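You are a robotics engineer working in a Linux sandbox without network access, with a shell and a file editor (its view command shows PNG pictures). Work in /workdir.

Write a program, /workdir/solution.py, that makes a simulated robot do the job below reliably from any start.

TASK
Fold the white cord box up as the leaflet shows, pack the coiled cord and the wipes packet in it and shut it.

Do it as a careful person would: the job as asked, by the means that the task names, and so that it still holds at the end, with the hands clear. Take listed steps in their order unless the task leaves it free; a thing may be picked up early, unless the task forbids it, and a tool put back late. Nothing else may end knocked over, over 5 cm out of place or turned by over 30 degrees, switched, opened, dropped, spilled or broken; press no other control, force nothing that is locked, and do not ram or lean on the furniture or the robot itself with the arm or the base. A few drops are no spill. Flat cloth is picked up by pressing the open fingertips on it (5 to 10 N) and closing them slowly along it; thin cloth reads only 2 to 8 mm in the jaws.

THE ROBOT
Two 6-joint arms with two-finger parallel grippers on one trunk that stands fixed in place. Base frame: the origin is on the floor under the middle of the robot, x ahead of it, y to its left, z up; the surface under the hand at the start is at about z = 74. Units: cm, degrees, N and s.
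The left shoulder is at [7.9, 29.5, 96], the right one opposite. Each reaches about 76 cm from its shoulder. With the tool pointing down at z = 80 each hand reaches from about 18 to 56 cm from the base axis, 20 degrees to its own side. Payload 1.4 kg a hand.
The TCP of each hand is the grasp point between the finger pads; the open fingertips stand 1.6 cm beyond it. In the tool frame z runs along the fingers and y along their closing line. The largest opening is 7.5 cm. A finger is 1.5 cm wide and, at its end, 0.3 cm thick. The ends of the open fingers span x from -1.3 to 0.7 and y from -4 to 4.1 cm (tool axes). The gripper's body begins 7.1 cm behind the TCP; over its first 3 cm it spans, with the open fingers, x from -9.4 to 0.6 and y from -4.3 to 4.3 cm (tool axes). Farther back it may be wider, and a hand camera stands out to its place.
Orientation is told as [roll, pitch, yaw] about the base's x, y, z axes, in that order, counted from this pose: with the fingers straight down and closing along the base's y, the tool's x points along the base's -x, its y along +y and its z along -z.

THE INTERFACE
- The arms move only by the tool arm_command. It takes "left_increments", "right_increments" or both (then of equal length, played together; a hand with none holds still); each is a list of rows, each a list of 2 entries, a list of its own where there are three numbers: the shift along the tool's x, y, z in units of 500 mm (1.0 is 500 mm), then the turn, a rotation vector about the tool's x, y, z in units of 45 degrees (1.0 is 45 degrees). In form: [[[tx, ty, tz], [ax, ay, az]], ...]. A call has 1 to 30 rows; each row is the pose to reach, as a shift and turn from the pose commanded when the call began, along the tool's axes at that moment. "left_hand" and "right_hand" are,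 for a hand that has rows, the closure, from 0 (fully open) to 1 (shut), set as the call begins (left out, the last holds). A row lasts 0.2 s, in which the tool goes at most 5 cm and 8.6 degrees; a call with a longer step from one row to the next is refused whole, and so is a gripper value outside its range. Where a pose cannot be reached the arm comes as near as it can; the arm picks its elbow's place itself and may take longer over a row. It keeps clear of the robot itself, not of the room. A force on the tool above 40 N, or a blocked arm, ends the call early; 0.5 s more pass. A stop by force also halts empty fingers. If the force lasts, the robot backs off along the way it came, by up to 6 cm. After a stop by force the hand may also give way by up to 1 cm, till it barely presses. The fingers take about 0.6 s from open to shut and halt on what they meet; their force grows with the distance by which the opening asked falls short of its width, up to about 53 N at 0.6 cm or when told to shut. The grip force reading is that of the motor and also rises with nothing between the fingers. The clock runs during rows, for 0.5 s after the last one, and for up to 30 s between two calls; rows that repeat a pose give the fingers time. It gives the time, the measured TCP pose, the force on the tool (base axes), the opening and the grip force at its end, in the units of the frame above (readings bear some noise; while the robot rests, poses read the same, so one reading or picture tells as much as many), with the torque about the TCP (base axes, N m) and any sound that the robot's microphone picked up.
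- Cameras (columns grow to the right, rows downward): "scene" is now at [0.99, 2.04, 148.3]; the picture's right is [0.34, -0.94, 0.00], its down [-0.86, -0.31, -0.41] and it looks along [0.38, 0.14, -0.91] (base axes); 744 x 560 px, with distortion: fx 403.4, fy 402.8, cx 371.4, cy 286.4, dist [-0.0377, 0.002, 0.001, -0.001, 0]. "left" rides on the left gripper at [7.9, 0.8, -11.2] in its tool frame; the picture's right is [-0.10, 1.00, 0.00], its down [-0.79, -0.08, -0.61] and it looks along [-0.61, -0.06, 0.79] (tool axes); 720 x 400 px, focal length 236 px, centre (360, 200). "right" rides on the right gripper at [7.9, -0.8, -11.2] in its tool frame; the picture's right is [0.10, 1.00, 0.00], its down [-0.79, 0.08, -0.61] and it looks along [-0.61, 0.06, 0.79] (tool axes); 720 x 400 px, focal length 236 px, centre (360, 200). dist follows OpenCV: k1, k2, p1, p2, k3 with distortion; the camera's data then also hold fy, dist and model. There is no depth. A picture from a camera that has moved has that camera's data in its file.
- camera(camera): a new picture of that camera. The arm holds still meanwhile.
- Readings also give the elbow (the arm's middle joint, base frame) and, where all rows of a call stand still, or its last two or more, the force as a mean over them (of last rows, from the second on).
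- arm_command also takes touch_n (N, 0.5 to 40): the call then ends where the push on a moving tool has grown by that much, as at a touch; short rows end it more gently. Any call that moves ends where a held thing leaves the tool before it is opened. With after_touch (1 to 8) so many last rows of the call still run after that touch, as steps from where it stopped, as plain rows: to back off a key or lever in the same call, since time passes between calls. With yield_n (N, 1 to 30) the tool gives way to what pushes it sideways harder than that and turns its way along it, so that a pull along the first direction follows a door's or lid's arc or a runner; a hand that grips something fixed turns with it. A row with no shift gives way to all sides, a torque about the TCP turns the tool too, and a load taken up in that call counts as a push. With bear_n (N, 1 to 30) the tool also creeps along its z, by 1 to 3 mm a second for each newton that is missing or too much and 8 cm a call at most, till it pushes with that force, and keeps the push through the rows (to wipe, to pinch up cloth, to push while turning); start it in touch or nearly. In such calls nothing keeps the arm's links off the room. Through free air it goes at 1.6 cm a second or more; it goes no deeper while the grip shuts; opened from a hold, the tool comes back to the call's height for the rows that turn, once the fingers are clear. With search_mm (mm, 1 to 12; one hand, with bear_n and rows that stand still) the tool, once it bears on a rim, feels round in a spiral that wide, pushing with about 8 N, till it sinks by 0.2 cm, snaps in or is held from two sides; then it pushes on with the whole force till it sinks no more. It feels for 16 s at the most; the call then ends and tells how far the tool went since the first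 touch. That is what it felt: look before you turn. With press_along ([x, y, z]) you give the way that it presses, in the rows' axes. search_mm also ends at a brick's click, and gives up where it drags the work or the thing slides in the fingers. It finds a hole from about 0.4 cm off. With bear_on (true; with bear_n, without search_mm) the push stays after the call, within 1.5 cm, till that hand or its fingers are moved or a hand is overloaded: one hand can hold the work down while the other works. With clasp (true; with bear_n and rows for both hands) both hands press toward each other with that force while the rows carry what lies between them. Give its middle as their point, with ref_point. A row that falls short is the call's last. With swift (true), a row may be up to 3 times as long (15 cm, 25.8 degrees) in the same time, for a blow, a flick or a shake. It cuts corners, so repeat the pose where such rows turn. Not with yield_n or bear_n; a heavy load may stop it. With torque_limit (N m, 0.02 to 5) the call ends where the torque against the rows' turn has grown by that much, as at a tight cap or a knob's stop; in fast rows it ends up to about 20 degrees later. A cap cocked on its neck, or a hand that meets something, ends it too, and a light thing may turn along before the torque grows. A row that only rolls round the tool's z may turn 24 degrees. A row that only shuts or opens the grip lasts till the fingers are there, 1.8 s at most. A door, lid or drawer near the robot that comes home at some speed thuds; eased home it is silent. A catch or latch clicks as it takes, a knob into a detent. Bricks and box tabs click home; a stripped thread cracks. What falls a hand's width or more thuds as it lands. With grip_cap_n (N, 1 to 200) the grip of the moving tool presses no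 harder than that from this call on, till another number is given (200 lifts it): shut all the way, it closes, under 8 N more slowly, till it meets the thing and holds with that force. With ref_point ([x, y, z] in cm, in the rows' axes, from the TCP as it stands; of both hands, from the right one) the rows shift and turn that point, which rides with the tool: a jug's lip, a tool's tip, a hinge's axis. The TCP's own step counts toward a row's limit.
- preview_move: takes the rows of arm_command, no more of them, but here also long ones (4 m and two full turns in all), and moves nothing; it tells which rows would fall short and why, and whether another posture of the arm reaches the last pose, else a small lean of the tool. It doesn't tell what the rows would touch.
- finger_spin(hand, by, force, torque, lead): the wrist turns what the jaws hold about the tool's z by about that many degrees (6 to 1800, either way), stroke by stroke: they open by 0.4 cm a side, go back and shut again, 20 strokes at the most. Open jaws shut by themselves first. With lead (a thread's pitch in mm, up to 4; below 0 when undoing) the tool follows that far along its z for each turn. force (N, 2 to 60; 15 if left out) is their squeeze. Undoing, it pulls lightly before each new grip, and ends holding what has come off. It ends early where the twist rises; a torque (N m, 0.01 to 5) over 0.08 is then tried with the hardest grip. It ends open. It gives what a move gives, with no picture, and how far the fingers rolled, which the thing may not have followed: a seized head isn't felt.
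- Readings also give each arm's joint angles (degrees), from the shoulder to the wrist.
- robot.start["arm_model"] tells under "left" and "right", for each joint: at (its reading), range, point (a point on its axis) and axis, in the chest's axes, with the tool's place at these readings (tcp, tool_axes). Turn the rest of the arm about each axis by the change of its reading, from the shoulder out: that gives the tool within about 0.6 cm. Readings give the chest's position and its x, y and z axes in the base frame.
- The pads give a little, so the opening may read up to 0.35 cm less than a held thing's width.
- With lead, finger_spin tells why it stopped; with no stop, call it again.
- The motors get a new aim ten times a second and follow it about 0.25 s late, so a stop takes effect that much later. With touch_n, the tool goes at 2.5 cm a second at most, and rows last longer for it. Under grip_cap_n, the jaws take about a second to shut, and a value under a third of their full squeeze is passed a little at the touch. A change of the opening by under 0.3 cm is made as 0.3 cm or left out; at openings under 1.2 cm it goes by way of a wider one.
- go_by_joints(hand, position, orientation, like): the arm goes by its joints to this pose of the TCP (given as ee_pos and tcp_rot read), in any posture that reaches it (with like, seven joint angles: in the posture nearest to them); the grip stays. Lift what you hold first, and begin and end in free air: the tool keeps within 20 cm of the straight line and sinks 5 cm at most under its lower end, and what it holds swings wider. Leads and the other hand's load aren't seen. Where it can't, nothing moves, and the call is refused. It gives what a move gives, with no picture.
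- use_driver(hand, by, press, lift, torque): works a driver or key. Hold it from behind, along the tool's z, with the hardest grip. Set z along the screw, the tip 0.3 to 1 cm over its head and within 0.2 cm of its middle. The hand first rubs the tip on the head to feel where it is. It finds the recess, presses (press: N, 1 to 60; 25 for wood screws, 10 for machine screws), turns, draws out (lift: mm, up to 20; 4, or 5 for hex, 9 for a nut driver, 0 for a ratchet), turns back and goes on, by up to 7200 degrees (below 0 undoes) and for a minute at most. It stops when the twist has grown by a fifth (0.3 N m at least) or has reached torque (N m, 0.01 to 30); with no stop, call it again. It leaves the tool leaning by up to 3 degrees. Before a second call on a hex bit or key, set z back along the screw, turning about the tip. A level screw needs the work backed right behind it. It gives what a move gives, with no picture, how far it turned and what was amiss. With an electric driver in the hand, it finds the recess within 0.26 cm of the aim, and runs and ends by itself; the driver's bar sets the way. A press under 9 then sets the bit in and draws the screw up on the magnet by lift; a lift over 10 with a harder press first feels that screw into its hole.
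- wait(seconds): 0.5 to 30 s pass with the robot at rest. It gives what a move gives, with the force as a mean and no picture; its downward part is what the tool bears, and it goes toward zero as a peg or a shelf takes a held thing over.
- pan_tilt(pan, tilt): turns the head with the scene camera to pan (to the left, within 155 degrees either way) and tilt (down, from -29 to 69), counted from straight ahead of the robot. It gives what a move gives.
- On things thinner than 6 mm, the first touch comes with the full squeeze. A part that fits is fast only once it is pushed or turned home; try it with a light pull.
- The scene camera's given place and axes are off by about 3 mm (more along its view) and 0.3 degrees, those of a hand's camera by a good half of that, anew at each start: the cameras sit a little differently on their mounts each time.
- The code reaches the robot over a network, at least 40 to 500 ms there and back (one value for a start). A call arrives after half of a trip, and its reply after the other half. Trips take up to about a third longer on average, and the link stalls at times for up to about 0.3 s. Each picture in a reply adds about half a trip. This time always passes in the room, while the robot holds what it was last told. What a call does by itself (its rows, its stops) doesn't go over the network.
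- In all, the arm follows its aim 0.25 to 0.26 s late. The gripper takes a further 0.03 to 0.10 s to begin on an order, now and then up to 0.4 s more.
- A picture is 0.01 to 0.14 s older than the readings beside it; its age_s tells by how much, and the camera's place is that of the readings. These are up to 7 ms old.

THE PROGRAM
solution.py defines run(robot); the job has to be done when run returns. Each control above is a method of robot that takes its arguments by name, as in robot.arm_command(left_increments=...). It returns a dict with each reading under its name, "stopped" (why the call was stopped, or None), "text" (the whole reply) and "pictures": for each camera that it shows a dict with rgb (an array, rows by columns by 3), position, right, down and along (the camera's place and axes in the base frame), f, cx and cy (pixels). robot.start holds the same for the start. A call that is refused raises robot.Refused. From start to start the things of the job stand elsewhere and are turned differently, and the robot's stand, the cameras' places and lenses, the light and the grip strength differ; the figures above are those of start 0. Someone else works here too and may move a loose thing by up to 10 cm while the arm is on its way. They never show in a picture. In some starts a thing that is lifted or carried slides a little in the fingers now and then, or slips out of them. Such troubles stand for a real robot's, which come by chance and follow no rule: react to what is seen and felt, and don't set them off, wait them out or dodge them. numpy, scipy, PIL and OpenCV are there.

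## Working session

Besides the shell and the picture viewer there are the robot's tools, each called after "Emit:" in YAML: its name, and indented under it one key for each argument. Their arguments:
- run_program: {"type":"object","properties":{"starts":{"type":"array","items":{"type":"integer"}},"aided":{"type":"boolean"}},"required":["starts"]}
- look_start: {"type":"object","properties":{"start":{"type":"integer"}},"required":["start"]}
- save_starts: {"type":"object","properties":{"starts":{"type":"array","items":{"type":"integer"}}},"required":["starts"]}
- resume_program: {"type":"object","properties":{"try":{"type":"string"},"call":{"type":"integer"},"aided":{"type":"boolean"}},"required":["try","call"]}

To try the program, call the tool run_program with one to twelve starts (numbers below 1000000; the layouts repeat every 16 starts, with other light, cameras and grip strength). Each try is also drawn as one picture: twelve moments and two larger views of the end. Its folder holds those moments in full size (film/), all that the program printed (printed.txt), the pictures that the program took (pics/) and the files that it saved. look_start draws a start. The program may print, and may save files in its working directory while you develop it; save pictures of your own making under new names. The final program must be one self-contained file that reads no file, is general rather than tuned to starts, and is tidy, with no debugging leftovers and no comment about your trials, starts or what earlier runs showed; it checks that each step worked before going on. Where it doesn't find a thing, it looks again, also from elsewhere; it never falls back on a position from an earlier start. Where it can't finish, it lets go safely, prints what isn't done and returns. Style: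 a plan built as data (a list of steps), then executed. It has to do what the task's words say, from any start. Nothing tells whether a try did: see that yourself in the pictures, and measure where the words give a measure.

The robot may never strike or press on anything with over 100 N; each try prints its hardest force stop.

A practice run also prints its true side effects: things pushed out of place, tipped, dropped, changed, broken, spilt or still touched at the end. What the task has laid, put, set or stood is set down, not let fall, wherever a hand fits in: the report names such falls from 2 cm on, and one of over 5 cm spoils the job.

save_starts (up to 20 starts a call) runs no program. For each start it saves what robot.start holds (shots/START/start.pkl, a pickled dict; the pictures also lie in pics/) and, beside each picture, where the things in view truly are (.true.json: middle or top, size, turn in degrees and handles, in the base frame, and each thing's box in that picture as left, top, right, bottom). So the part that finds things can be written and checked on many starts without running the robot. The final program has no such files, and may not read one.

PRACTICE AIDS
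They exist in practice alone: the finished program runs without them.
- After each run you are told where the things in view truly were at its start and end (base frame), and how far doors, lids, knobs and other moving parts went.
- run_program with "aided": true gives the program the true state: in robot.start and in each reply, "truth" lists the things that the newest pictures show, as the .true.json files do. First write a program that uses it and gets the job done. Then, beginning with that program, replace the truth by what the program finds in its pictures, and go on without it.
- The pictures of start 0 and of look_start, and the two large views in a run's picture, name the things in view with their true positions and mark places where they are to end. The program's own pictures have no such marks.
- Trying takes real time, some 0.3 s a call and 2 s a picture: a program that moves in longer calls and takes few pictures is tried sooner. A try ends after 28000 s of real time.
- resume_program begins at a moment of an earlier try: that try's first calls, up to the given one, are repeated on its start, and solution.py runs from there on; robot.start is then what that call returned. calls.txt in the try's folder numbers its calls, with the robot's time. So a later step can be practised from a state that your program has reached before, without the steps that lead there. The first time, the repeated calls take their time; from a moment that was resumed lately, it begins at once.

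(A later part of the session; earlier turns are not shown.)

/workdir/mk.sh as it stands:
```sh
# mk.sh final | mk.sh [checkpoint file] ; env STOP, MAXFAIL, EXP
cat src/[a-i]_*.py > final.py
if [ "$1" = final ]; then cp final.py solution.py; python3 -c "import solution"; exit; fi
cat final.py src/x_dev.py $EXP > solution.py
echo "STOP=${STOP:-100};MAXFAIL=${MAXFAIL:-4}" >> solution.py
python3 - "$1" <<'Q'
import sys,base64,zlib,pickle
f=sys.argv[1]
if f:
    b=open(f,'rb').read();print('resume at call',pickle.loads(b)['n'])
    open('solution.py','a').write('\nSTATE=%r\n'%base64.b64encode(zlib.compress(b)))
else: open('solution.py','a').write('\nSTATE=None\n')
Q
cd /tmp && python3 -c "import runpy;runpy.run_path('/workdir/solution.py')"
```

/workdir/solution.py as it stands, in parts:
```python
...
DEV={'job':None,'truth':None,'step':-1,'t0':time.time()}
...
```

```bash
cd /workdir; sed -n '1,/==== end 13 True/p' runs/100_start500002/log.txt | sed 's/Ls89 Rs89 Lf90 Rf90 //g; s/Ls89 Rs89 Rf90 //; s/ C(.*//' | cut -c1-170 | head -60; sed -n 1,158p src/e_rig.py
```

```text
==== step 12 push the right back ear clear of the back wall call 521 t 1
522 LOC 43.6 -8.0 y97.5 Lb89 Rb88 F89 T82 I97 || Ls89 F90 T80 I99 | 43.1 -7.7 74.1 y97.7 t0
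523 push_ear_in:1265>hold>approach:1023  r(-1.8 -0.8 8.0) e(-0.3 0.0 -0.0) p(0 0 0) w0.00 | Ls89 Rs89 Lb90 Rb72 F90 T80 I99 | 43.1 -7.7 74.1 y97.6 t0
524 LOC 43.6 -8.0 y97.5 Lb89 Rb88 F89 T82 I97 || Ls89 Rs89 Lb90 Rb72 F90 T80 I99 | 43.1 -7.7 74.1 y97.6 t0
525 hold:1032>hold_at_once>bear_down:1042  r(-2.0 -0.9 2.2) e(-0.5 -0.1 0.2) p(0 0 0) w0.00 | Ls89 Rs89 Lb90 Rb72 F90 T80 I99 | 43.1 -7.7 74.1 y97.6 t0
526 hold:1032>hold_at_once>bear_down:1043  r(-1.8 -0.7 0.1) e(-0.3 0.1 -0.2) p(0 0 -20) w0.00 | Ls89 Rs89 Lb90 Rb72 F90 T80 I99 | 43.1 -7.7 74.1 y97.6 t0
527 LOC 43.6 -8.0 y97.5 Lb89 Rb88 F89 T82 I97 || Ls89 Rs89 Lb90 Rb72 F90 T80 I99 | 43.1 -7.7 74.1 y97.6 t0
   PREVIEW 528 every row is in reach
529 push_ear_in:1266  l(2.9 9.1 1.0) e(-1.1 0.1 -1.0) p(0 0 0) w0.00 | Ls89 Rs89 Lb90 Rb72 F90 T80 I99 | 43.1 -7.7 74.1 y97.6 t0
531 push_ear_in:1267  l(3.3 3.1 1.2) e(-0.7 -0.2 -0.8) p(0 0 0) w0.00 | Ls89 Rs89 Lb90 Rb119 F90 T80 I99 | 43.1 -7.7 74.1 y97.6 t0
533 push_ear_in:1268  l(3.4 8.0 0.7) e(-0.6 0.0 -1.3) p(0 0 0) w0.00 | Ls89 Rs89 Lb90 Rb90 F90 T80 I99 | 43.1 -7.7 74.1 y97.5 t0
535 aside:1017>rise>retreat:992  l(4.1 7.5 7.2) e(0.1 -0.5 -0.8) p(0 0 0) w0.00 | Ls89 Rs89 Lb90 Rb90 F90 T80 I99 | 43.1 -7.7 74.1 y97.5 t0
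536 rise:997>retreat>ease:985  r(-1.7 -1.0 0.4) e(-0.2 -0.2 0.1) p(0 0 0) w0.00 | Ls89 Rs89 Lb90 Rb90 F90 T80 I99 | 43.1 -7.7 74.1 y97.5 t0
537 aside:1017>rise>retreat:992  r(-1.3 -1.1 8.0) e(0.2 -0.3 0.0) p(0 0 0) w0.00 | Ls89 Rs89 Lb90 Rb90 F90 T80 I99 | 43.1 -7.7 74.1 y97.5 t0
538 push_ear_in:1270>confirm>aside:1019  l(-7.8 44.2 24.0) e(0.1 -0.2 -0.3) p(0 0 0) w0.00 r(-17.1 25.1 24.7) e(-0.0 0.1 0.3) p(0 0 0) w0.00 | Ls89 F90 T80 I99 | 43.1 -7.
539 LOC 43.6 -8.0 y97.5 Lb89 Rb89 F89 T82 I97 || Ls89 F90 T80 I99 | 43.1 -7.7 74.1 y97.4 t0
==== end 12 True Ls89 F90 T80 I99 | 43.1 -7.7 74.1 y97.4 t0
==== step 13 raise the back wall and the lid call 539 t 32
540 LOC 43.6 -8.0 y97.5 Lb89 Rb89 F89 T82 I97 || Ls89 F90 T80 I99 | 43.1 -7.7 74.1 y97.4 t0
541 raise_lid:1278  l(-0.9 29.4 1.2) e(-0.9 0.4 -1.3) p(0 0 0) w0.00 | Ls89 Lb90 Rb90 | 43.1 -7.7 74.1 y97.6 t0
542 raise_lid:1280>take_wall>approach:1023  r(-0.4 5.7 8.0) e(-0.4 -0.2 0.0) p(0 0 0) w4.00 | Ls89 Rs89 Lb90 Rb90 F90 T80 I99 | 43.1 -7.7 74.1 y97.5 t0
543 LOC 43.6 -8.0 y97.5 Lb89 Rb89 F89 T82 I97 || Ls89 Rs89 Lb90 Rb90 F90 T80 I99 | 43.1 -7.7 74.1 y97.5 t0
544 raise_lid:1280>take_wall:1049  r(-0.5 5.8 2.1) e(-0.5 -0.2 0.1) p(0 0 0) w4.00 | Ls89 Rs89 Lb90 Rb90 F90 T80 I99 | 43.1 -7.7 74.1 y97.5 t0
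545 raise_lid:1280>take_wall:1050  r(0.5 5.8 2.1) e(0.5 -0.1 0.1) p(0 0 0) w4.00 | Ls89 Rs89 Lb90 Rb90 F90 T80 I99 | 43.1 -7.7 74.1 y97.5 t0
546 raise_lid:1280>take_wall:1050  r(-0.3 5.9 1.9) e(-0.3 -0.0 -0.1) p(0 0 0) w4.00 | Ls89 Rs89 Lb90 Rb90 F90 T80 I99 | 43.1 -7.7 74.1 y97.5 t0
547 raise_lid:1280>take_wall:1050  r(-0.0 6.1 2.0) e(-0.0 0.1 -0.0) p(0 0 0) w4.00 | Ls89 Rs89 Lb90 Rb90 F90 T80 I99 | 43.1 -7.7 74.1 y97.5 t0
548 raise_lid:1280>take_wall:1051  r(0.2 6.0 2.1) e(0.2 0.1 0.1) p(0 0 0) w0.89 | Ls89 Rs89 Lb90 Rb90 F90 T81 I100 | 43.1 -7.7 74.2 y97.8 t0
549 raise_lid:1280>take_wall:1051  r(0.2 6.0 2.1) e(0.2 0.1 0.1) p(0 0 0) w0.89 | Ls89 Rs89 Lb90 Rb90 F90 T81 I100 | 43.2 -7.7 74.2 y97.8 t0
550 raise_lid:1282  r(0.3 6.5 2.2) e(0.3 0.2 0.1) p(0 0 0) w0.89 | Ls89 Rs89 Lb90 Rb90 F90 T81 I100 | 43.4 -8.0 75.2 y96.7 t10
   STOP 551 stopped in row 6 (left hand): the force on the tool passed its limit at 40 N (the readings are from after the stop); the commanded pose is now the mea
551 raise_lid:1283  l(-0.8 23.9 0.8) e(-0.8 -0.1 -0.2) p(0 0 0) w0.00 | Ls89 Rs89 Lb90 Rb90 F90 T81 I100 | 43.3 -8.0 75.2 y97.3 t10
## Could not raise the back wall and the lid: a move was cut short: stopped in row 6 (left hand): the force on the tool passed its limit at 40 N (the readings are from af
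552 let_go:1706>withdraw>retreat:992  l(-0.1 29.4 5.0) e(0.5 0.1 -0.2) p(0 0 0) w0.00 | Ls89 Rs89 Lb90 Rb90 F90 T81 I100 | 43.3 -8.0 75.2 y97.3 t10
553 let_go:1705  r(0.2 6.4 2.1) e(-0.0 -0.0 -0.0) p(0 0 0) w4.40 | Ls89 Rs89 Lb90 Rb90 F90 T80 I99 | 43.3 -7.8 74.2 y97.2 t0
554 let_go:1706>withdraw>retreat:992  r(0.5 7.7 8.8) e(0.3 0.1 -0.2) p(0 0 0) w4.40 | Ls89 Rs89 Lb90 Rb90 F90 T80 I99 | 43.3 -7.8 74.2 y97.2 t0
555 aside:1017>rise>retreat:992  l(-0.1 29.5 7.9) e(0.4 0.2 -0.1) p(0 0 0) w0.00 | Ls89 Rs89 Lb90 Rb90 F90 T80 I99 | 43.3 -7.8 74.2 y97.2 t0
556 let_go:1707>aside:1019  l(-8.0 44.0 24.6) e(-0.1 -0.4 0.3) p(0 0 0) w0.00 r(-16.7 25.1 24.3) e(0.3 0.1 -0.0) p(0 0 0) w4.40 | Ls89 F90 T80 I99 | 43.3 -7.8 74.2 y97.3 
==== end 13 False Ls89 F90 T80 I99 | 43.3 -7.8 74.2 y97.3 t0
##   at call 558 Ls89 F90 T80 I99 | 43.3 -7.8 74.2 y97.3 t0
==== step 13 raise the back wall and the lid call 558 t 61
559 LOC 43.8 -8.1 y97.3 Lb89 Rb89 F89 T82 I97 B0 D-1 || Ls89 F90 T80 I99 | 43.3 -7.8 74.2 y97.3 t0
560 raise_lid:1278  l(-0.5 29.5 1.9) e(-0.5 0.5 -0.6) p(0 0 0) w0.00 | Ls89 Lb90 Rb90 | 43.3 -7.8 74.2 y97.4 t0
561 raise_lid:1280>take_wall>approach:1023  r(-0.4 5.9 7.9) e(-0.4 -0.0 -0.1) p(0 0 0) w4.00 | Ls89 Rs89 Lb90 Rb90 F90 T80 I99 | 43.3 -7.8 74.2 y97.2 t0
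562 LOC 43.8 -8.1 y97.3 Lb89 Rb89 F89 T82 I97 B1 D-3 || Ls89 Rs89 Lb90 Rb90 F90 T80 I99 | 43.3 -7.8 74.2 y97.2 t0
563 raise_lid:1280>take_wall:1049  r(-0.5 5.9 2.0) e(-0.5 -0.1 0.0) p(0 0 0) w4.00 | Ls89 Rs89 Lb90 Rb90 F90 T80 I99 | 43.3 -7.8 74.2 y97.2 t0
564 raise_lid:1280>take_wall:1050  r(0.5 5.9 2.0) e(0.5 -0.1 -0.0) p(0 0 0) w4.00 | Ls89 Rs89 Lb90 Rb90 F90 T80 I99 | 43.3 -7.8 74.2 y97.2 t0
565 raise_lid:1280>take_wall:1050  r(-0.1 5.9 1.9) e(-0.1 -0.0 -0.1) p(0 0 0) w4.00 | Ls89 Rs89 Lb90 Rb90 F90 T80 I99 | 43.3 -7.8 74.2 y97.2 t0
566 raise_lid:1280>take_wall:1051  r(-0.3 6.0 2.0) e(-0.3 0.0 -0.0) p(0 0 0) w0.89 | Ls89 Rs89 Lb90 Rb90 F90 T81 I100 | 43.2 -7.9 74.2 y97.6 t0
567 raise_lid:1280>take_wall:1051  r(-0.3 6.0 2.0) e(-0.3 0.0 -0.0) p(0 0 0) w0.89 | Ls89 Rs89 Lb90 Rb90 F90 T81 I100 | 43.2 -7.9 74.2 y97.6 t0
568 raise_lid:1282  r(-0.3 6.6 2.0) e(-0.3 0.3 -0.0) p(0 0 0) w0.89 | Ls89 Rs89 Lb90 Rb90 F90 T81 I100 | 43.3 -8.3 75.1 y97.1 t9
569 raise_lid:1283  l(-0.4 24.1 0.7) e(-0.4 0.1 -0.3) p(0 0 0) w0.00 | Ls89 Rs89 Lb90 Rb90 F90 T81 I100 | 43.3 -8.3 75.2 y97.5 t9
570 raise_lid:1284  r(-0.1 6.0 2.1) e(-0.1 -0.0 0.1) p(0 0 0) w0.89 | Ls89 Rs89 Lb90 Rb90 F90 T81 I100 B3 D3 | 43.6 -7.8 74.7 y97.3 t3
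571 raise_lid:1285  r(-0.0 6.1 2.1) e(-0.0 0.0 0.1) p(0 0 0) w3.51 | Ls89 Rs89 Lb90 Rb90 F90 T80 I98 B3 D3 | 43.6 -7.9 74.5 y97.3 t3
572 bear_down:1041>rise>retreat:992  r(0.4 6.0 8.0) e(0.4 -0.1 0.0) p(0 0 0) w3.51 | Ls89 Rs89 Lb90 Rb90 F90 T80 I98 B3 D3 | 43.6 -8.0 74.5 y97.3 t3
573 raise_lid:1286>hold_at_once>bear_down:1042  r(-2.0 -0.9 1.9) e(-0.5 0.1 -0.1) p(0 0 0) w0.00 | Ls89 Rs89 Lb90 Rb90 F90 T80 I98 B3 D2 | 43.6 -8.0 74.5 y97.5 t3
574 raise_lid:1286>hold_at_once>bear_down:1043  r(-1.6 -0.8 0.0) e(-0.1 0.2 -0.3) p(0 0 -20) w0.00 | Ls89 Rs89 Lb90 Rb90 F90 T80 I98 B6 D5 | 43.6 -8.0 74.1 y97.3 t0
575 LOC 44.1 -8.3 y97.6 Lb88 Rb89 F89 T82 I97 B6 D4 || Ls89 Rs89 Lb90 Rb90 F90 T80 I98 B6 D5 | 43.6 -8.0 74.1 y97.3 t0
577 raise_lid:1291  l(-0.0 10.1 17.4) e(-0.0 5.6 -0.2) p(0 -1 -0) w0.00 | Ls89 Rs89 Lb90 Rb90 F90 T81 I98 B69 D12 P3 | 43.6 -8.0 74.1 y97.3 t0
579 raise_lid:1291  l(-0.1 4.0 18.0) e(-0.1 -0.5 0.4) p(0 -1 -0) w0.00 | Ls89 Rs89 Lb90 Rb90 F90 T81 I98 B90 D11 P3 | 43.6 -8.0 74.1 y97.3 t0
582 raise_lid:1293  l(-0.1 20.6 10.4) e(-0.1 0.2 -0.3) p(0 0 0) w0.00 | Ls89 Rs89 Lb90 Rb90 F90 T81 I98 B46 | 43.6 -8.0 74.1 y97.3 t0


# ---------------------------------------------------------------- both arms and the cameras

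def finger_pose(tip, rotation, offset=(0, 0, 0)):
    """Tool pose that puts the fingertips' middle (plus an offset in tool axes) at a point."""
    return pose(np.asarray(tip, float) - rotation @ (np.array([0, 0, TIP]) + offset), rotation)


class Spot:
    """A pose of the real fingers, and the force that they exert there."""

    def __init__(self, tool, push=(0, 0, 0)):
        self.pose = tool
        self.push = np.asarray(push, float)


class Rig:
    """Moves the real fingers to poses in the room, and takes pictures."""

    def __init__(self, robot):
        self.robot = robot
        self.arms = {side: Arm(side, robot.start) for side in HANDS}
        self.target = {side: arm.true_pose() for side, arm in self.arms.items()}
        self.head = None
        self.camera_lift = 0.0
        self.clicks = 0
        self.berth = BERTH                  # grows while a step is tried again, if a hand has come too near
        self.carrying = False               # whether it matters when a held thing leaves the jaws
        self.holder = None                  # the hand that last held the work down

    def take(self, reply):
        for arm in self.arms.values():
            arm.read(reply)
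        return self.listen(reply)

    def listen(self, reply):
        self.clicks += sum(line.count("click") for line in re.findall(r"heard.*", reply["text"]))
        return reply

    def wait(self, seconds):
        self.take(self.robot.wait(seconds=seconds))

    def start_over(self):
        """Aim from where the hands are, with no push."""
        for side, arm in self.arms.items():
            arm.aim, arm.lead, arm.push = arm.q.copy(), np.zeros(6), np.zeros(3)
            self.target[side] = arm.true_pose()

    def go_home(self, side, position):
        """Go by the joints to a place in free air, fingers down. This sets the commanded pose anew after a move fell short."""
        self.take(self.robot.go_by_joints(hand=side, position=position.tolist(), orientation=[0, 0, 0], like=self.robot.start[side + "_joint angles"]))
        self.arms[side].command = pose(position, DOWN)
        self.start_over()

    def send(self, commands, grips=None, **options):
        """Play lists of nominal poses, one list a hand. Rows that all stand still would lose the aim of a loaded wrist."""
        if all(np.allclose(poses, self.arms[side].command, atol=0.015) for side, poses in commands.items()):
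            commands = {side: [poses[0] @ pose((0, 0, -0.03))] + poses for side, poses in commands.items()}
        count = max(len(rows) for rows in commands.values())
        rows = {side: poses + poses[-1:] * (count - len(poses)) for side, poses in commands.items()}
        last = {side: self.arms[side].command for side in rows}
        fine = {side: [] for side in rows}
        for i in range(count):
            parts = {side: between(last[side], rows[side][i], 4.8, 8.2) for side in rows}
            for side, part in parts.items():
                fine[side] += part + part[-1:] * (max(map(len, parts.values())) - len(part))
                last[side] = rows[side][i]
        while any(fine.values()):
            increments, closures, ahead = {}, {}, {}
            for side, poses in fine.items():
                arm = self.arms[side]
                rows = [inverse(arm.command) @ row for row in poses[:30]]
                increments[side + "_increments"] = [[(row[:3, 3] / 50).tolist(), (to_rotvec(row[:3, :3]) / 45).tolist()] for row in rows]
                if grips and side in grips:
                    closures[side + "_hand"] = float(np.clip(1 - grips[side] / 7.5, 0, 1))
                ahead[side], arm.command = inverse(arm.reading) @ arm.command, poses[:30][-1]
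            if self.holder not in (None, *fine) and self.arms[self.holder].push.any():
                self.make_room(self.holder, increments)
            reply = self.take(self.robot.arm_command(**increments, **closures, **options))
            stopped = reply["stopped"] or next(iter(re.findall(r".*out of reach.*", reply["text"])), None)
            if not stopped:
                fine = {side: poses[30:] for side, poses in fine.items()}
                continue
            fine = {side: fine.get(side, [self.arms[side].command]) for side in (HANDS if reply["stopped"] else fine)}
            self.berth += 0.7 * ("robot's body" in stopped)
            for side in fine:
                self.arms[side].command = self.arms[side].reading @ (np.eye(4) if reply["stopped"] else ahead[side])
            if "left the tool" not in stopped or self.carrying:
                raise (Jolt if "force on the tool" in stopped else Failure)("a move was cut short: " + stopped)
            row = int(re.search(r"row (\d+)", stopped).group(1))
            return self.send({side: poses[row - 1:] or poses[-1:] for side, poses in fine.items()}, grips, **options)

    def make_room(self, side, increments):
        """Lean a hand outward about its fingertips till the other hand's rows keep clear of it."""
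        for _ in range(3):
            if "other arm" not in self.robot.preview_move(**increments)["text"]:
                return
            tool = self.target[side]
            self.move({side: [Spot(hinge_pose(apply(tool, (0, 0, TIP)), (1, 0, 0), -4 * SIGN[side]) @ tool, self.arms[side].push)]})

    def move(self, ways, grips=None, step=2.5, swing=6.0, rest=0, **options):
        """Take each hand through its list of spots. grips: opening in cm, set as the move begins."""
        commands = {}
        for side, way in ways.items():
            arm, last = self.arms[side], self.target[side]
            path, pushes = [], [arm.push]
            for spot in way:
                part = between(last, spot.pose, step, swing)
                part += part[-1:] * (int(np.linalg.norm(spot.push - pushes[-1]) / 3) + 1 - len(part))
                path += part
                pushes += list(np.linspace(pushes[-1], spot.push, len(part) + 1)[1:])
                last = spot.pose
            commands[side] = arm.commands(path, pushes[1:])
            commands[side] += commands[side][-1:] * rest
            self.target[side] = last
        self.send(commands, grips, **options)

    def grip(self, side, opening, **options):
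        """Open or shut the fingers, and wait till they have come to rest. Gives the opening reached."""
        arm = self.arms[side]
        for attempt in range(6):
            before = arm.width
            self.send({side: [arm.command] * 3}, {side: opening}, **options)
            if abs(arm.width - opening) < 0.35 or attempt and abs(arm.width - before) < 0.05:
                break
        return arm.width

    def settle(self, *sides, within=0.2):
        """In free air, nudge the joints till the fingertips are at their target."""
        for _ in range(5):
            off = [side for side in sides if np.linalg.norm(self.tip_error(side)) > within]
            if not off:
                break
            self.send({side: [self.arms[side].correct()] * 2 for side in off})

    def press_to(self, side, tool, opening, limit, within=0.2):
        """Take the fingertips to a pose against the card's spring, pushing as hard as it takes, up to a limit."""
        arm = self.arms[side]
        with self.pressing(side):
            self.move({side: [Spot(tool, arm.push)]}, {side: opening}, step=0.5)
            for _ in range(4):
                if np.linalg.norm(self.tip_error(side)) < within:
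                    break
                self.send({side: [arm.adapt(limit)] * 2})

    @contextmanager
    def pressing(self, side):
        """When card gives way at once, the fingertips meet the table and both arms stop. Only the other hand then pushes on."""
        try:
            yield
        except Jolt:
            self.arms[side].push = np.zeros(3)
            self.move({hand: [Spot(self.target[hand], arm.push)] for hand, arm in self.arms.items()})

    def tip_error(self, side):
        return apply(self.arms[side].true_pose(), (0, 0, TIP)) - apply(self.target[side], (0, 0, TIP))
```

```bash
cd /workdir && bash mk.sh final && cmp solution.py final.py && cp final.py final_v4.py && grep -c "DEV\|pickle\|open(" solution.py; timeout 500 python3 mock2.py 2 6 2>&1 | tail -4
```

```text
0
2 2 5s {}
6 6 5s {}
```

Emit:
run_program:
  starts: [162,178,176,182,161,151,152,153,154,155,156,157]

```text
start 162: the program ran to its end; ended at 1335 s after 866 calls; force stops 0; side effects: none; picture: runs/101_start162/film.png
truly, at the start (base frame, cm): white cord box middle [28.9, -1.9, 74.1], turned -56.0 degrees; coiled cord middle [34.3, 25.5, 74.8], turned -40.0 degrees; white cord box inside top [29.0, -1.8, 74.3], turned -56.0 degrees; wipes packet middle [48.9, -13.5, 74.8], turned -96.0 degrees; white cord box left lid wing middle [37.7, 15.6, 74.1], turned to 0.0 degrees (shut 90.0, open 0.0); white cord box right side middle [34.8, -10.8, 74.1], turned to -0.0 degrees (shut 90.0, open 0.0); white cord box left back ear middle [30.1, 11.8, 74.1], turned to 0.0 degrees (shut 90.0, open 0.0); white cord box right front ear middle [27.5, -15.7, 74.1], turned to -0.0 degrees (shut 90.0, open 0.0); white cord box right back ear middle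 [42.0, -6.1, 74.1], turned to 0.0 degrees (shut 90.0, open 0.0); white cord box lid middle [42.8, 7.4, 74.1], turned to -0.0 degrees (shut 90.0, open 0.0); white cord box back wall middle [36.1, 2.9, 74.1], turned to -0.0 degrees (shut 90.0, open 0.0); white cord box lid flap middle [49.2, 11.6, 74.1], turned to 0.0 degrees (shut 90.0, open 0.0); white cord box left side middle [22.9, 7.1, 74.1], turned to 0.0 degrees (shut 90.0, open 0.0); white cord box front wall middle [21.7, -6.7, 74.1], turned to -0.0 degrees (shut 90.0, open 0.0); white cord box wall top middle [19.4, -8.1, 74.1], turned to -0.0 degrees (shut 90.0, open 0.0); white cord box inner wall middle [17.2, -9.6, 74.1], turned to -0.0 degrees (shut 90.0, open 0.0)
truly, at the end (base frame, cm): white cord box middle [33.8, 3.7, 74.1], turned 0.0 degrees; coiled cord middle [36.2, 3.2, 75.1], turned 153.0 degrees; orange patch cord middle [29.3, -41.0, 74.2]; orange plug middle [42.9, -38.6, 74.5], turned -90.0 degrees; blue patch cord middle [28.9, -50.4, 74.2]; orange plug middle [42.9, -43.4, 74.5], turned -90.0 degrees; blue plug middle [42.5, -48.0, 74.5], turned -90.0 degrees; blue plug middle [42.5, -52.8, 74.5], turned -90.0 degrees; white cord box back wall middle [33.8, 10.1, 76.5], turned to 86.9 degrees (shut 90.0, open 0.0); teal plug middle [42.9, -57.4, 74.5], turned -90.0 degrees; white cord box lid middle [33.8, 4.5, 79.3], turned to 88.2 degrees (shut 90.0, open 0.0); light source middle [56.8, -51.0, 78.6], turned -90.0 degrees; white cord box left lid wing middle [25.8, 4.1, 77.6], turned to 88.7 degrees (shut 90.0, open 0.0); white cord box left side middle [25.3, 3.8, 76.5], turned to 89.0 degrees (shut 90.0, open 0.0); white cord box wall top middle [33.7, -2.2, 78.9], turned to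 85.7 degrees (shut 90.0, open 0.0); white cord box right side middle [42.2, 3.7, 76.5], turned to 89.0 degrees (shut 90.0, open 0.0)
truly, parts that move: white cord box left lid wing turns from 90 (shut) to 0 (open) degrees: 0 at the start, 0 to 150.4 on the way, 88.7 at the end; white cord box right side turns from 90 (shut) to 0 (open) degrees: -0 at the start, -0 to 140.6 on the way, 89 at the end; white cord box left back ear turns from 90 (shut) to 0 (open) degrees: 0 at the start, -11.7 to 162.6 on the way, 89.3 at the end; white cord box right front ear turns from 90 (shut) to 0 (open) degrees: -0 at the start, -12.7 to 155.8 on the way, 89.6 at the end; white cord box right back ear turns from 90 (shut) to 0 (open) degrees: 0 at the start, -12.6 to 158.8 on the way, 89.3 at the end; white cord box lid turns from 90 (shut) to 0 (open) degrees: -0 at the start, -5.3 to 88.4 on the way, 88.2 at the end; white cord box back wall turns from 90 (shut) to 0 (open) degrees: -0 at the start, -10.1 to 90.6 on the way, 86.9 at the end; white cord box lid flap turns from 90 (shut) to 0 (open) degrees: 0 at the start, -16 to 102.6 on the way, 90.2 at the end
The box is folded, packed and shut.

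start 178: the program ran to its end; ended at 1345 s after 919 calls; force stops 0; side effects: none; picture: runs/101_start178/film.png
truly, at the start (base frame, cm): white cord box middle [28.9, -1.9, 74.1], turned -56.0 degrees; coiled cord middle [34.3, 25.5, 74.8], turned -40.0 degrees; white cord box inside top [29.0, -1.8, 74.3], turned -56.0 degrees; wipes packet middle [48.9, -13.4, 74.8], turned -96.0 degrees; white cord box left back ear middle [30.1, 11.8, 74.1], turned to 0.0 degrees (shut 90.0, open 0.0); white cord box left lid wing middle [37.7, 15.6, 74.1], turned to 0.0 degrees (shut 90.0, open 0.0); white cord box left side middle [22.9, 7.1, 74.1], turned to 0.0 degrees (shut 90.0, open 0.0); white cord box back wall middle [36.1, 2.9, 74.1], turned to -0.0 degrees (shut 90.0, open 0.0); white cord box lid middle [42.8, 7.4, 74.1], turned to -0.0 degrees (shut 90.0, open 0.0); white cord box front wall middle [21.7, -6.6, 74.1], turned to -0.0 degrees (shut 90.0, open 0.0); white cord box wall top middle [19.5, -8.1, 74.1], turned to -0.0 degrees (shut 90.0, open 0.0); white cord box right front ear middle [27.5, -15.7, 74.1], turned to -0.0 degrees (shut 90.0, open 0.0); white cord box lid flap middle [49.2, 11.6, 74.1], turned to 0.0 degrees (shut 90.0, open 0.0); white cord box inner wall middle [17.2, -9.6, 74.1], turned to -0.0 degrees (shut 90.0, open 0.0); white cord box left front ear middle [15.6, 2.2, 74.1], turned to -0.0 degrees (shut 90.0, open 0.0); white cord box right side middle [34.8, -10.8, 74.1], turned to -0.0 degrees (shut 90.0, open 0.0)
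truly, at the end (base frame, cm): coiled cord middle [36.2, 3.6, 75.1], turned 164.0 degrees; white cord box inside top [33.8, 3.5, 74.3], turned 0.0 degrees; orange patch cord middle [29.3, -41.0, 74.2]; orange plug middle [42.9, -38.6, 74.5], turned -90.0 degrees; orange plug middle [42.9, -43.4, 74.5], turned -90.0 degrees; blue patch cord middle [28.9, -50.4, 74.2]; blue plug middle [42.5, -48.0, 74.5], turned -90.0 degrees; blue plug middle [42.5, -52.8, 74.5], turned -90.0 degrees; white cord box back wall middle [33.8, 9.7, 76.5], turned to 87.5 degrees (shut 90.0, open 0.0); teal plug middle [42.9, -57.4, 74.5], turned -90.0 degrees; light source middle [56.8, -51.0, 78.6], turned -90.0 degrees; white cord box lid middle [33.8, 4.0, 78.6], turned to 94.9 degrees (shut 90.0, open 0.0); white cord box left lid wing middle [25.8, 3.8, 76.9], turned to 88.7 degrees (shut 90.0, open 0.0); white cord box left side middle [25.4, 3.3, 76.5], turned to 89.6 degrees (shut 90.0, open 0.0); white cord box wall top middle [33.8, -2.7, 78.9], turned to 84.3 degrees (shut 90.0, open 0.0); white cord box right lid wing middle [41.8, 3.8, 76.9], turned to 87.7 degrees (shut 90.0, open 0.0)
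truly, parts that move: white cord box left back ear turns from 90 (shut) to 0 (open) degrees: 0 at the start, -12.4 to 162.2 on the way, 89.3 at the end; white cord box left lid wing turns from 90 (shut) to 0 (open) degrees: 0 at the start, 0 to 151.2 on the way, 88.7 at the end; white cord box left side turns from 90 (shut) to 0 (open) degrees: 0 at the start, -0.2 to 140.4 on the way, 89.6 at the end; white cord box back wall turns from 90 (shut) to 0 (open) degrees: -0 at the start, -11.7 to 90.6 on the way, 87.5 at the end; white cord box lid turns from 90 (shut) to 0 (open) degrees: -0 at the start, -4.5 to 94.9 on the way, 94.9 at the end; white cord box front wall turns from 90 (shut) to 0 (open) degrees: -0 at the start, -0 to 92.7 on the way, 89.4 at the end; white cord box wall top turns from 90 (shut) to 0 (open) degrees: -0 at the start, -0 to 100.8 on the way, 84.3 at the end; white cord box right front ear turns from 90 (shut) to 0 (open) degrees: -0 at the start, -6.9 to 160.2 on the way, 89.6 at the end
The box is folded, packed and shut.

start 176: the program ran to its end; ended at 1414 s after 876 calls; force stops 0; side effects: none; picture: runs/101_start176/film.png
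truly, at the start (base frame, cm): white cord box middle [41.3, 10.5, 74.1], turned -25.0 degrees; coiled cord middle [23.4, 23.4, 74.8], turned -85.0 degrees; white cord box inside top [41.4, 10.6, 74.3], turned -25.0 degrees; wipes packet middle [29.8, -12.3, 74.8], turned -50.0 degrees; white cord box left back ear middle [35.2, 22.8, 74.1], turned to 0.0 degrees (shut 90.0, open 0.0); white cord box left lid wing middle [39.7, 30.0, 74.1], turned to 0.0 degrees (shut 90.0, open 0.0); white cord box inner wall middle [35.4, -2.2, 74.1], turned to 0.0 degrees (shut 90.0, open 0.0); white cord box back wall middle [44.9, 18.3, 74.1], turned to -0.0 degrees (shut 90.0, open 0.0); white cord box left side middle [31.5, 15.0, 74.1], turned to -0.0 degrees (shut 90.0, open 0.0); white cord box wall top middle [36.5, 0.2, 74.1], turned to -0.0 degrees (shut 90.0, open 0.0); white cord box lid middle [48.4, 25.6, 74.1], turned to -0.0 degrees (shut 90.0, open 0.0); white cord box left front ear middle [27.8, 7.0, 74.1], turned to -0.0 degrees (shut 90.0, open 0.0); white cord box front wall middle [37.7, 2.7, 74.1], turned to -0.0 degrees (shut 90.0, open 0.0); white cord box lid flap middle [51.6, 32.6, 74.1], turned to 0.0 degrees (shut 90.0, open 0.0); white cord box right back ear middle [54.7, 13.7, 74.1], turned to 0.0 degrees (shut 90.0, open 0.0); white cord box right lid wing middle [57.3, 21.8, 74.1], turned to 0.0 degrees (shut 90.0, open 0.0)
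truly, at the end (base frame, cm): coiled cord middle [36.1, 4.1, 75.1], turned 161.0 degrees; white cord box inside top [33.3, 4.1, 74.3], turned 0.0 degrees; wipes packet middle [28.2, 3.4, 75.1], turned 91.0 degrees; orange patch cord middle [29.3, -41.0, 74.2]; orange plug middle [42.9, -38.6, 74.5], turned -90.0 degrees; blue patch cord middle [28.9, -50.4, 74.2]; orange plug middle [42.9, -43.4, 74.5], turned -90.0 degrees; blue plug middle [42.5, -48.0, 74.5], turned -90.0 degrees; blue plug middle [42.5, -52.8, 74.5], turned -90.0 degrees; white cord box back wall middle [33.3, 10.3, 76.5], turned to 87.5 degrees (shut 90.0, open 0.0); teal plug middle [42.9, -57.4, 74.5], turned -90.0 degrees; white cord box lid middle [33.3, 4.6, 78.6], turned to 94.9 degrees (shut 90.0, open 0.0); light source middle [56.8, -51.0, 78.6], turned -90.0 degrees; white cord box left lid wing middle [25.4, 4.4, 76.9], turned to 88.9 degrees (shut 90.0, open 0.0); white cord box left side middle [24.9, 3.9, 76.5], turned to 89.7 degrees (shut 90.0, open 0.0); white cord box wall top middle [33.4, -2.1, 78.9], turned to 81.7 degrees (shut 90.0, open 0.0)
truly, parts that move: white cord box left back ear turns from 90 (shut) to 0 (open) degrees: 0 at the start, -9.1 to 165 on the way, 89.3 at the end; white cord box left lid wing turns from 90 (shut) to 0 (open) degrees: 0 at the start, 0 to 150.5 on the way, 88.9 at the end; white cord box inner wall turns from 90 (shut) to 0 (open) degrees: 0 at the start, 0 to 109.8 on the way, 97.3 at the end; white cord box back wall turns from 90 (shut) to 0 (open) degrees: -0 at the start, -9.2 to 90.6 on the way, 87.5 at the end; white cord box left side turns from 90 (shut) to 0 (open) degrees: -0 at the start, -0.3 to 138.9 on the way, 89.7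 at the end; white cord box wall top turns from 90 (shut) to 0 (open) degrees: -0 at the start, -0 to 98.1 on the way, 81.7 at the end; white cord box lid turns from 90 (shut) to 0 (open) degrees: -0 at the start, -4.7 to 94.9 on the way, 94.9 at the end; white cord box left front ear turns from 90 (shut) to 0 (open) degrees: -0 at the start, -9.1 to 163.2 on the way, 89.6 at the end
Could not pack the cord: a move was cut short: stopped in row 6 (left hand): the held thing left the tool; the commanded pose is now the measured one.
The box is folded, packed and shut.

start 182: the program ran to its end; ended at 1301 s after 835 calls; force stops 0; side effects: none; picture: runs/101_start182/film.png
truly, at the start (base frame, cm): white cord box middle [44.5, -0.5, 74.1], turned -84.0 degrees; coiled cord middle [49.0, 23.4, 74.8], turned -87.0 degrees; white cord box inside top [44.7, -0.5, 74.3], turned -84.0 degrees; wipes packet middle [49.2, -22.5, 74.8], turned 90.0 degrees; white cord box left front ear middle [34.6, 9.2, 74.1], turned to -0.0 degrees (shut 90.0, open 0.0); white cord box left side middle [43.3, 10.2, 74.1], turned to 0.0 degrees (shut 90.0, open 0.0); white cord box inner wall middle [30.6, -2.1, 74.1], turned to -0.0 degrees (shut 90.0, open 0.0); white cord box wall top middle [33.3, -1.8, 74.1], turned to -0.0 degrees (shut 90.0, open 0.0); white cord box right front ear middle [36.9, -12.2, 74.1], turned to -0.0 degrees (shut 90.0, open 0.0); white cord box front wall middle [35.9, -1.5, 74.1], turned to -0.0 degrees (shut 90.0, open 0.0); white cord box left back ear middle [51.9, 11.1, 74.1], turned to 0.0 degrees (shut 90.0, open 0.0); white cord box right side middle [45.7, -11.2, 74.1], turned to 0.0 degrees (shut 90.0, open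 0.0); white cord box back wall middle [53.1, 0.4, 74.1], turned to -0.0 degrees (shut 90.0, open 0.0); white cord box left lid wing middle [60.4, 10.9, 74.1], turned to 0.0 degrees (shut 90.0, open 0.0); white cord box right back ear middle [54.2, -10.3, 74.1], turned to 0.0 degrees (shut 90.0, open 0.0); white cord box lid middle [61.1, 1.3, 74.1], turned to -0.0 degrees (shut 90.0, open 0.0)
truly, at the end (base frame, cm): coiled cord middle [40.7, 4.1, 75.1], turned 155.0 degrees; white cord box inside top [38.0, 4.8, 74.3], turned -6.0 degrees; orange patch cord middle [44.3, -46.0, 74.2]; white cord box back wall middle [38.7, 11.0, 76.5], turned to 87.4 degrees (shut 90.0, open 0.0); blue patch cord middle [43.9, -55.4, 74.2]; white cord box left lid wing middle [30.1, 6.0, 76.9], turned to 89.2 degrees (shut 90.0, open 0.0); white cord box lid middle [38.0, 5.3, 78.7], turned to 94.2 degrees (shut 90.0, open 0.0); white cord box left side middle [29.6, 5.6, 76.5], turned to 89.5 degrees (shut 90.0, open 0.0); orange plug middle [57.9, -43.6, 74.5], turned -90.0 degrees; orange plug middle [57.9, -48.4, 74.5], turned -90.0 degrees; white cord box wall top middle [37.3, -1.3, 78.9], turned to 84.3 degrees (shut 90.0, open 0.0); blue plug middle [57.5, -53.0, 74.5], turned -90.0 degrees; white cord box front wall middle [37.3, -1.6, 76.5], turned to 89.4 degrees (shut 90.0, open 0.0); white cord box right side middle [46.3, 3.7, 76.5], turned to 89.5 degrees (shut 90.0, open 0.0); white cord box inner wall middle [37.3, -0.9, 76.6], turned to 94.8 degrees (shut 90.0, open 0.0); white cord box lid flap middle [37.4, -0.5, 76.6], turned to 85.5 degrees (shut 90.0, open 0.0)
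truly, parts that move: white cord box left front ear turns from 90 (shut) to 0 (open) degrees: -0 at the start, -10.7 to 162.3 on the way, 89.6 at the end; white cord box left side turns from 90 (shut) to 0 (open) degrees: 0 at the start, -0.2 to 139.6 on the way, 89.5 at the end; white cord box inner wall turns from 90 (shut) to 0 (open) degrees: -0 at the start, -0 to 109.4 on the way, 94.8 at the end; white cord box wall top turns from 90 (shut) to 0 (open) degrees: -0 at the start, -0 to 97.4 on the way, 84.3 at the end; white cord box right front ear turns from 90 (shut) to 0 (open) degrees: -0 at the start, -10.9 to 153.8 on the way, 89.6 at the end; white cord box front wall turns from 90 (shut) to 0 (open) degrees: -0 at the start, -0.1 to 92.8 on the way, 89.4 at the end; white cord box left back ear turns from 90 (shut) to 0 (open) degrees: 0 at the start, -10.7 to 163.6 on the way, 89.4 at the end; white cord box right side turns from 90 (shut) to 0 (open) degrees: 0 at the start, 0 to 139.7 on the way, 89.5 at the end
The box is folded, packed and shut.

start 161: the program ran to its end; ended at 1481 s after 856 calls; force stops 0; side effects: none; picture: runs/101_start161/film.png
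truly, at the start (base frame, cm): white cord box middle [40.3, -8.0, 74.1], turned -82.0 degrees; coiled cord middle [55.3, 22.2, 74.8], turned 104.0 degrees; white cord box inside top [40.4, -7.9, 74.3], turned -82.0 degrees; wipes packet middle [39.9, -31.7, 74.8], turned -30.0 degrees; white cord box right front ear middle [33.0, -19.8, 74.1], turned to -0.0 degrees (shut 90.0, open 0.0); white cord box left front ear middle [30.0, 1.5, 74.1], turned to -0.0 degrees (shut 90.0, open 0.0); white cord box left side middle [38.7, 2.7, 74.1], turned to 0.0 degrees (shut 90.0, open 0.0); white cord box right side middle [41.8, -18.6, 74.1], turned to -0.0 degrees (shut 90.0, open 0.0); white cord box wall top middle [29.0, -9.5, 74.1], turned to -0.0 degrees (shut 90.0, open 0.0); white cord box front wall middle [31.7, -9.2, 74.1], turned to -0.0 degrees (shut 90.0, open 0.0); white cord box inner wall middle [26.4, -9.9, 74.1], turned to -0.0 degrees (shut 90.0, open 0.0); white cord box left back ear middle [47.2, 3.9, 74.1], turned to 0.0 degrees (shut 90.0, open 0.0); white cord box right back ear middle [50.2, -17.4, 74.1], turned to 0.0 degrees (shut 90.0, open 0.0); orange patch cord middle [39.3, -46.0, 74.2]; white cord box back wall middle [48.8, -6.7, 74.1], turned to -0.0 degrees (shut 90.0, open 0.0); white cord box left lid wing middle [55.7, 4.0, 74.1], turned to 0.0 degrees (shut 90.0, open 0.0)
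truly, at the end (base frame, cm): coiled cord middle [36.3, 4.3, 75.1], turned -13.0 degrees; white cord box inside top [33.8, 4.2, 74.3], turned 0.0 degrees; orange patch cord middle [39.3, -46.0, 74.2]; white cord box back wall middle [33.7, 10.4, 76.5], turned to 87.4 degrees (shut 90.0, open 0.0); blue patch cord middle [38.9, -55.4, 74.2]; orange plug middle [52.9, -43.6, 74.5], turned -90.0 degrees; orange plug middle [52.9, -48.4, 74.5], turned -90.0 degrees; white cord box lid middle [33.8, 4.7, 78.7], turned to 94.0 degrees (shut 90.0, open 0.0); white cord box left lid wing middle [25.8, 4.5, 77.0], turned to 88.9 degrees (shut 90.0, open 0.0); blue plug middle [52.5, -53.0, 74.5], turned -90.0 degrees; white cord box left side middle [25.4, 4.0, 76.5], turned to 89.4 degrees (shut 90.0, open 0.0); white cord box wall top middle [33.8, -1.9, 78.9], turned to 81.6 degrees (shut 90.0, open 0.0); white cord box right lid wing middle [41.8, 4.5, 77.0], turned to 88.0 degrees (shut 90.0, open 0.0); white cord box front wall middle [33.8, -2.3, 76.5], turned to 89.4 degrees (shut 90.0, open 0.0); white cord box right side middle [42.2, 4.1, 76.5], turned to 89.4 degrees (shut 90.0, open 0.0); white cord box inner wall middle [33.8, -1.6, 76.6], turned to 97.5 degrees (shut 90.0, open 0.0)
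truly, parts that move: white cord box right front ear turns from 90 (shut) to 0 (open) degrees: -0 at the start, -10.5 to 154.4 on the way, 89.6 at the end; white cord box left front ear turns from 90 (shut) to 0 (open) degrees: -0 at the start, -8 to 163.4 on the way, 89.6 at the end; white cord box left side turns from 90 (shut) to 0 (open) degrees: 0 at the start, -0.2 to 138.4 on the way, 89.4 at the end; white cord box right side turns from 90 (shut) to 0 (open) degrees: -0 at the start, -0 to 139.5 on the way, 89.4 at the end; white cord box wall top turns from 90 (shut) to 0 (open) degrees: -0 at the start, -0 to 97.7 on the way, 81.6 at the end; white cord box front wall turns from 90 (shut) to 0 (open) degrees: -0 at the start, -0 to 92.8 on the way, 89.4 at the end; white cord box inner wall turns from 90 (shut) to 0 (open) degrees: -0 at the start, -0 to 107.4 on the way, 97.5 at the end; white cord box left back ear turns from 90 (shut) to 0 (open) degrees: 0 at the start, -8 to 163.1 on the way, 89.3 at the end
The box is folded, packed and shut.

start 151: the program ran to its end; ended at 1143 s after 850 calls; force stops 0; side effects: none; picture: runs/101_start151/film.png
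truly, at the start (base frame, cm): white cord box middle [37.6, 4.2, 74.1], turned -90.0 degrees; coiled cord middle [31.8, 30.9, 74.8], turned -27.0 degrees; white cord box inside top [37.8, 4.2, 74.3], turned -90.0 degrees; wipes packet middle [41.3, -20.3, 74.8], turned -118.0 degrees; blue patch cord middle [33.9, -45.4, 74.2]; orange patch cord middle [34.3, -36.0, 74.2]; white cord box left front ear middle [28.7, 15.0, 74.1], turned to -0.0 degrees (shut 90.0, open 0.0); white cord box left side middle [37.6, 15.0, 74.1], turned to -0.0 degrees (shut 90.0, open 0.0); blue plug middle [47.5, -43.0, 74.5], turned -90.0 degrees; blue plug middle [47.5, -47.8, 74.5], turned -90.0 degrees; orange plug middle [47.9, -38.4, 74.5], turned -90.0 degrees; teal plug middle [47.9, -52.4, 74.5], turned -90.0 degrees; white cord box left back ear middle [46.1, 15.0, 74.1], turned to 0.0 degrees (shut 90.0, open 0.0); orange plug middle [47.9, -33.6, 74.5], turned -90.0 degrees; white cord box front wall middle [29.0, 4.2, 74.1], turned to -0.0 degrees (shut 90.0, open 0.0); white cord box wall top middle [26.3, 4.2, 74.1], turned to -0.0 degrees (shut 90.0, open 0.0)
truly, at the end (base frame, cm): coiled cord middle [36.7, 3.9, 75.1], turned 157.0 degrees; white cord box inside top [34.2, 4.1, 74.3], turned 0.0 degrees; orange patch cord middle [34.3, -36.0, 74.2]; blue patch cord middle [33.9, -45.4, 74.2]; orange plug middle [47.9, -33.6, 74.5], turned -90.0 degrees; orange plug middle [47.9, -38.4, 74.5], turned -90.0 degrees; blue plug middle [47.5, -43.0, 74.5], turned -90.0 degrees; blue plug middle [47.5, -47.8, 74.5], turned -90.0 degrees; white cord box back wall middle [34.2, 10.3, 76.5], turned to 87.3 degrees (shut 90.0, open 0.0); teal plug middle [47.9, -52.4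, 74.5], turned -90.0 degrees; white cord box lid middle [34.2, 4.6, 78.8], turned to 93.3 degrees (shut 90.0, open 0.0); white cord box left lid wing middle [26.2, 4.4, 77.1], turned to 89.3 degrees (shut 90.0, open 0.0); white cord box left side middle [25.7, 4.0, 76.5], turned to 89.3 degrees (shut 90.0, open 0.0); white cord box wall top middle [34.1, -2.0, 78.9], turned to 84.4 degrees (shut 90.0, open 0.0); light source middle [61.8, -46.0, 78.6], turned -90.0 degrees; white cord box right lid wing middle [42.2, 4.3, 77.1], turned to 88.2 degrees (shut 90.0, open 0.0)
truly, parts that move: white cord box left front ear turns from 90 (shut) to 0 (open) degrees: -0 at the start, -8 to 163.5 on the way, 89.6 at the end; white cord box left side turns from 90 (shut) to 0 (open) degrees: -0 at the start, -0.2 to 138.4 on the way, 89.3 at the end; white cord box left back ear turns from 90 (shut) to 0 (open) degrees: 0 at the start, -8 to 163.2 on the way, 89.3 at the end; white cord box front wall turns from 90 (shut) to 0 (open) degrees: -0 at the start, -0 to 92.7 on the way, 89.4 at the end; white cord box wall top turns from 90 (shut) to 0 (open) degrees: -0 at the start, -0 to 97.9 on the way, 84.4 at the end; white cord box right front ear turns from 90 (shut) to 0 (open) degrees: -0 at the start, -10.8 to 157.1 on the way, 89.6 at the end; white cord box right side turns from 90 (shut) to 0 (open) degrees: -0 at the start, -0 to 139.7 on the way, 89.3 at the end; white cord box back wall turns from 90 (shut) to 0 (open) degrees: -0 at the start, -12.7 to 90.5 on the way, 87.3 at the end
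The box is folded, packed and shut.

start 152: the program ran to its end; ended at 1308 s after 880 calls; force stops 0; side effects: none; picture: runs/101_start152/film.png
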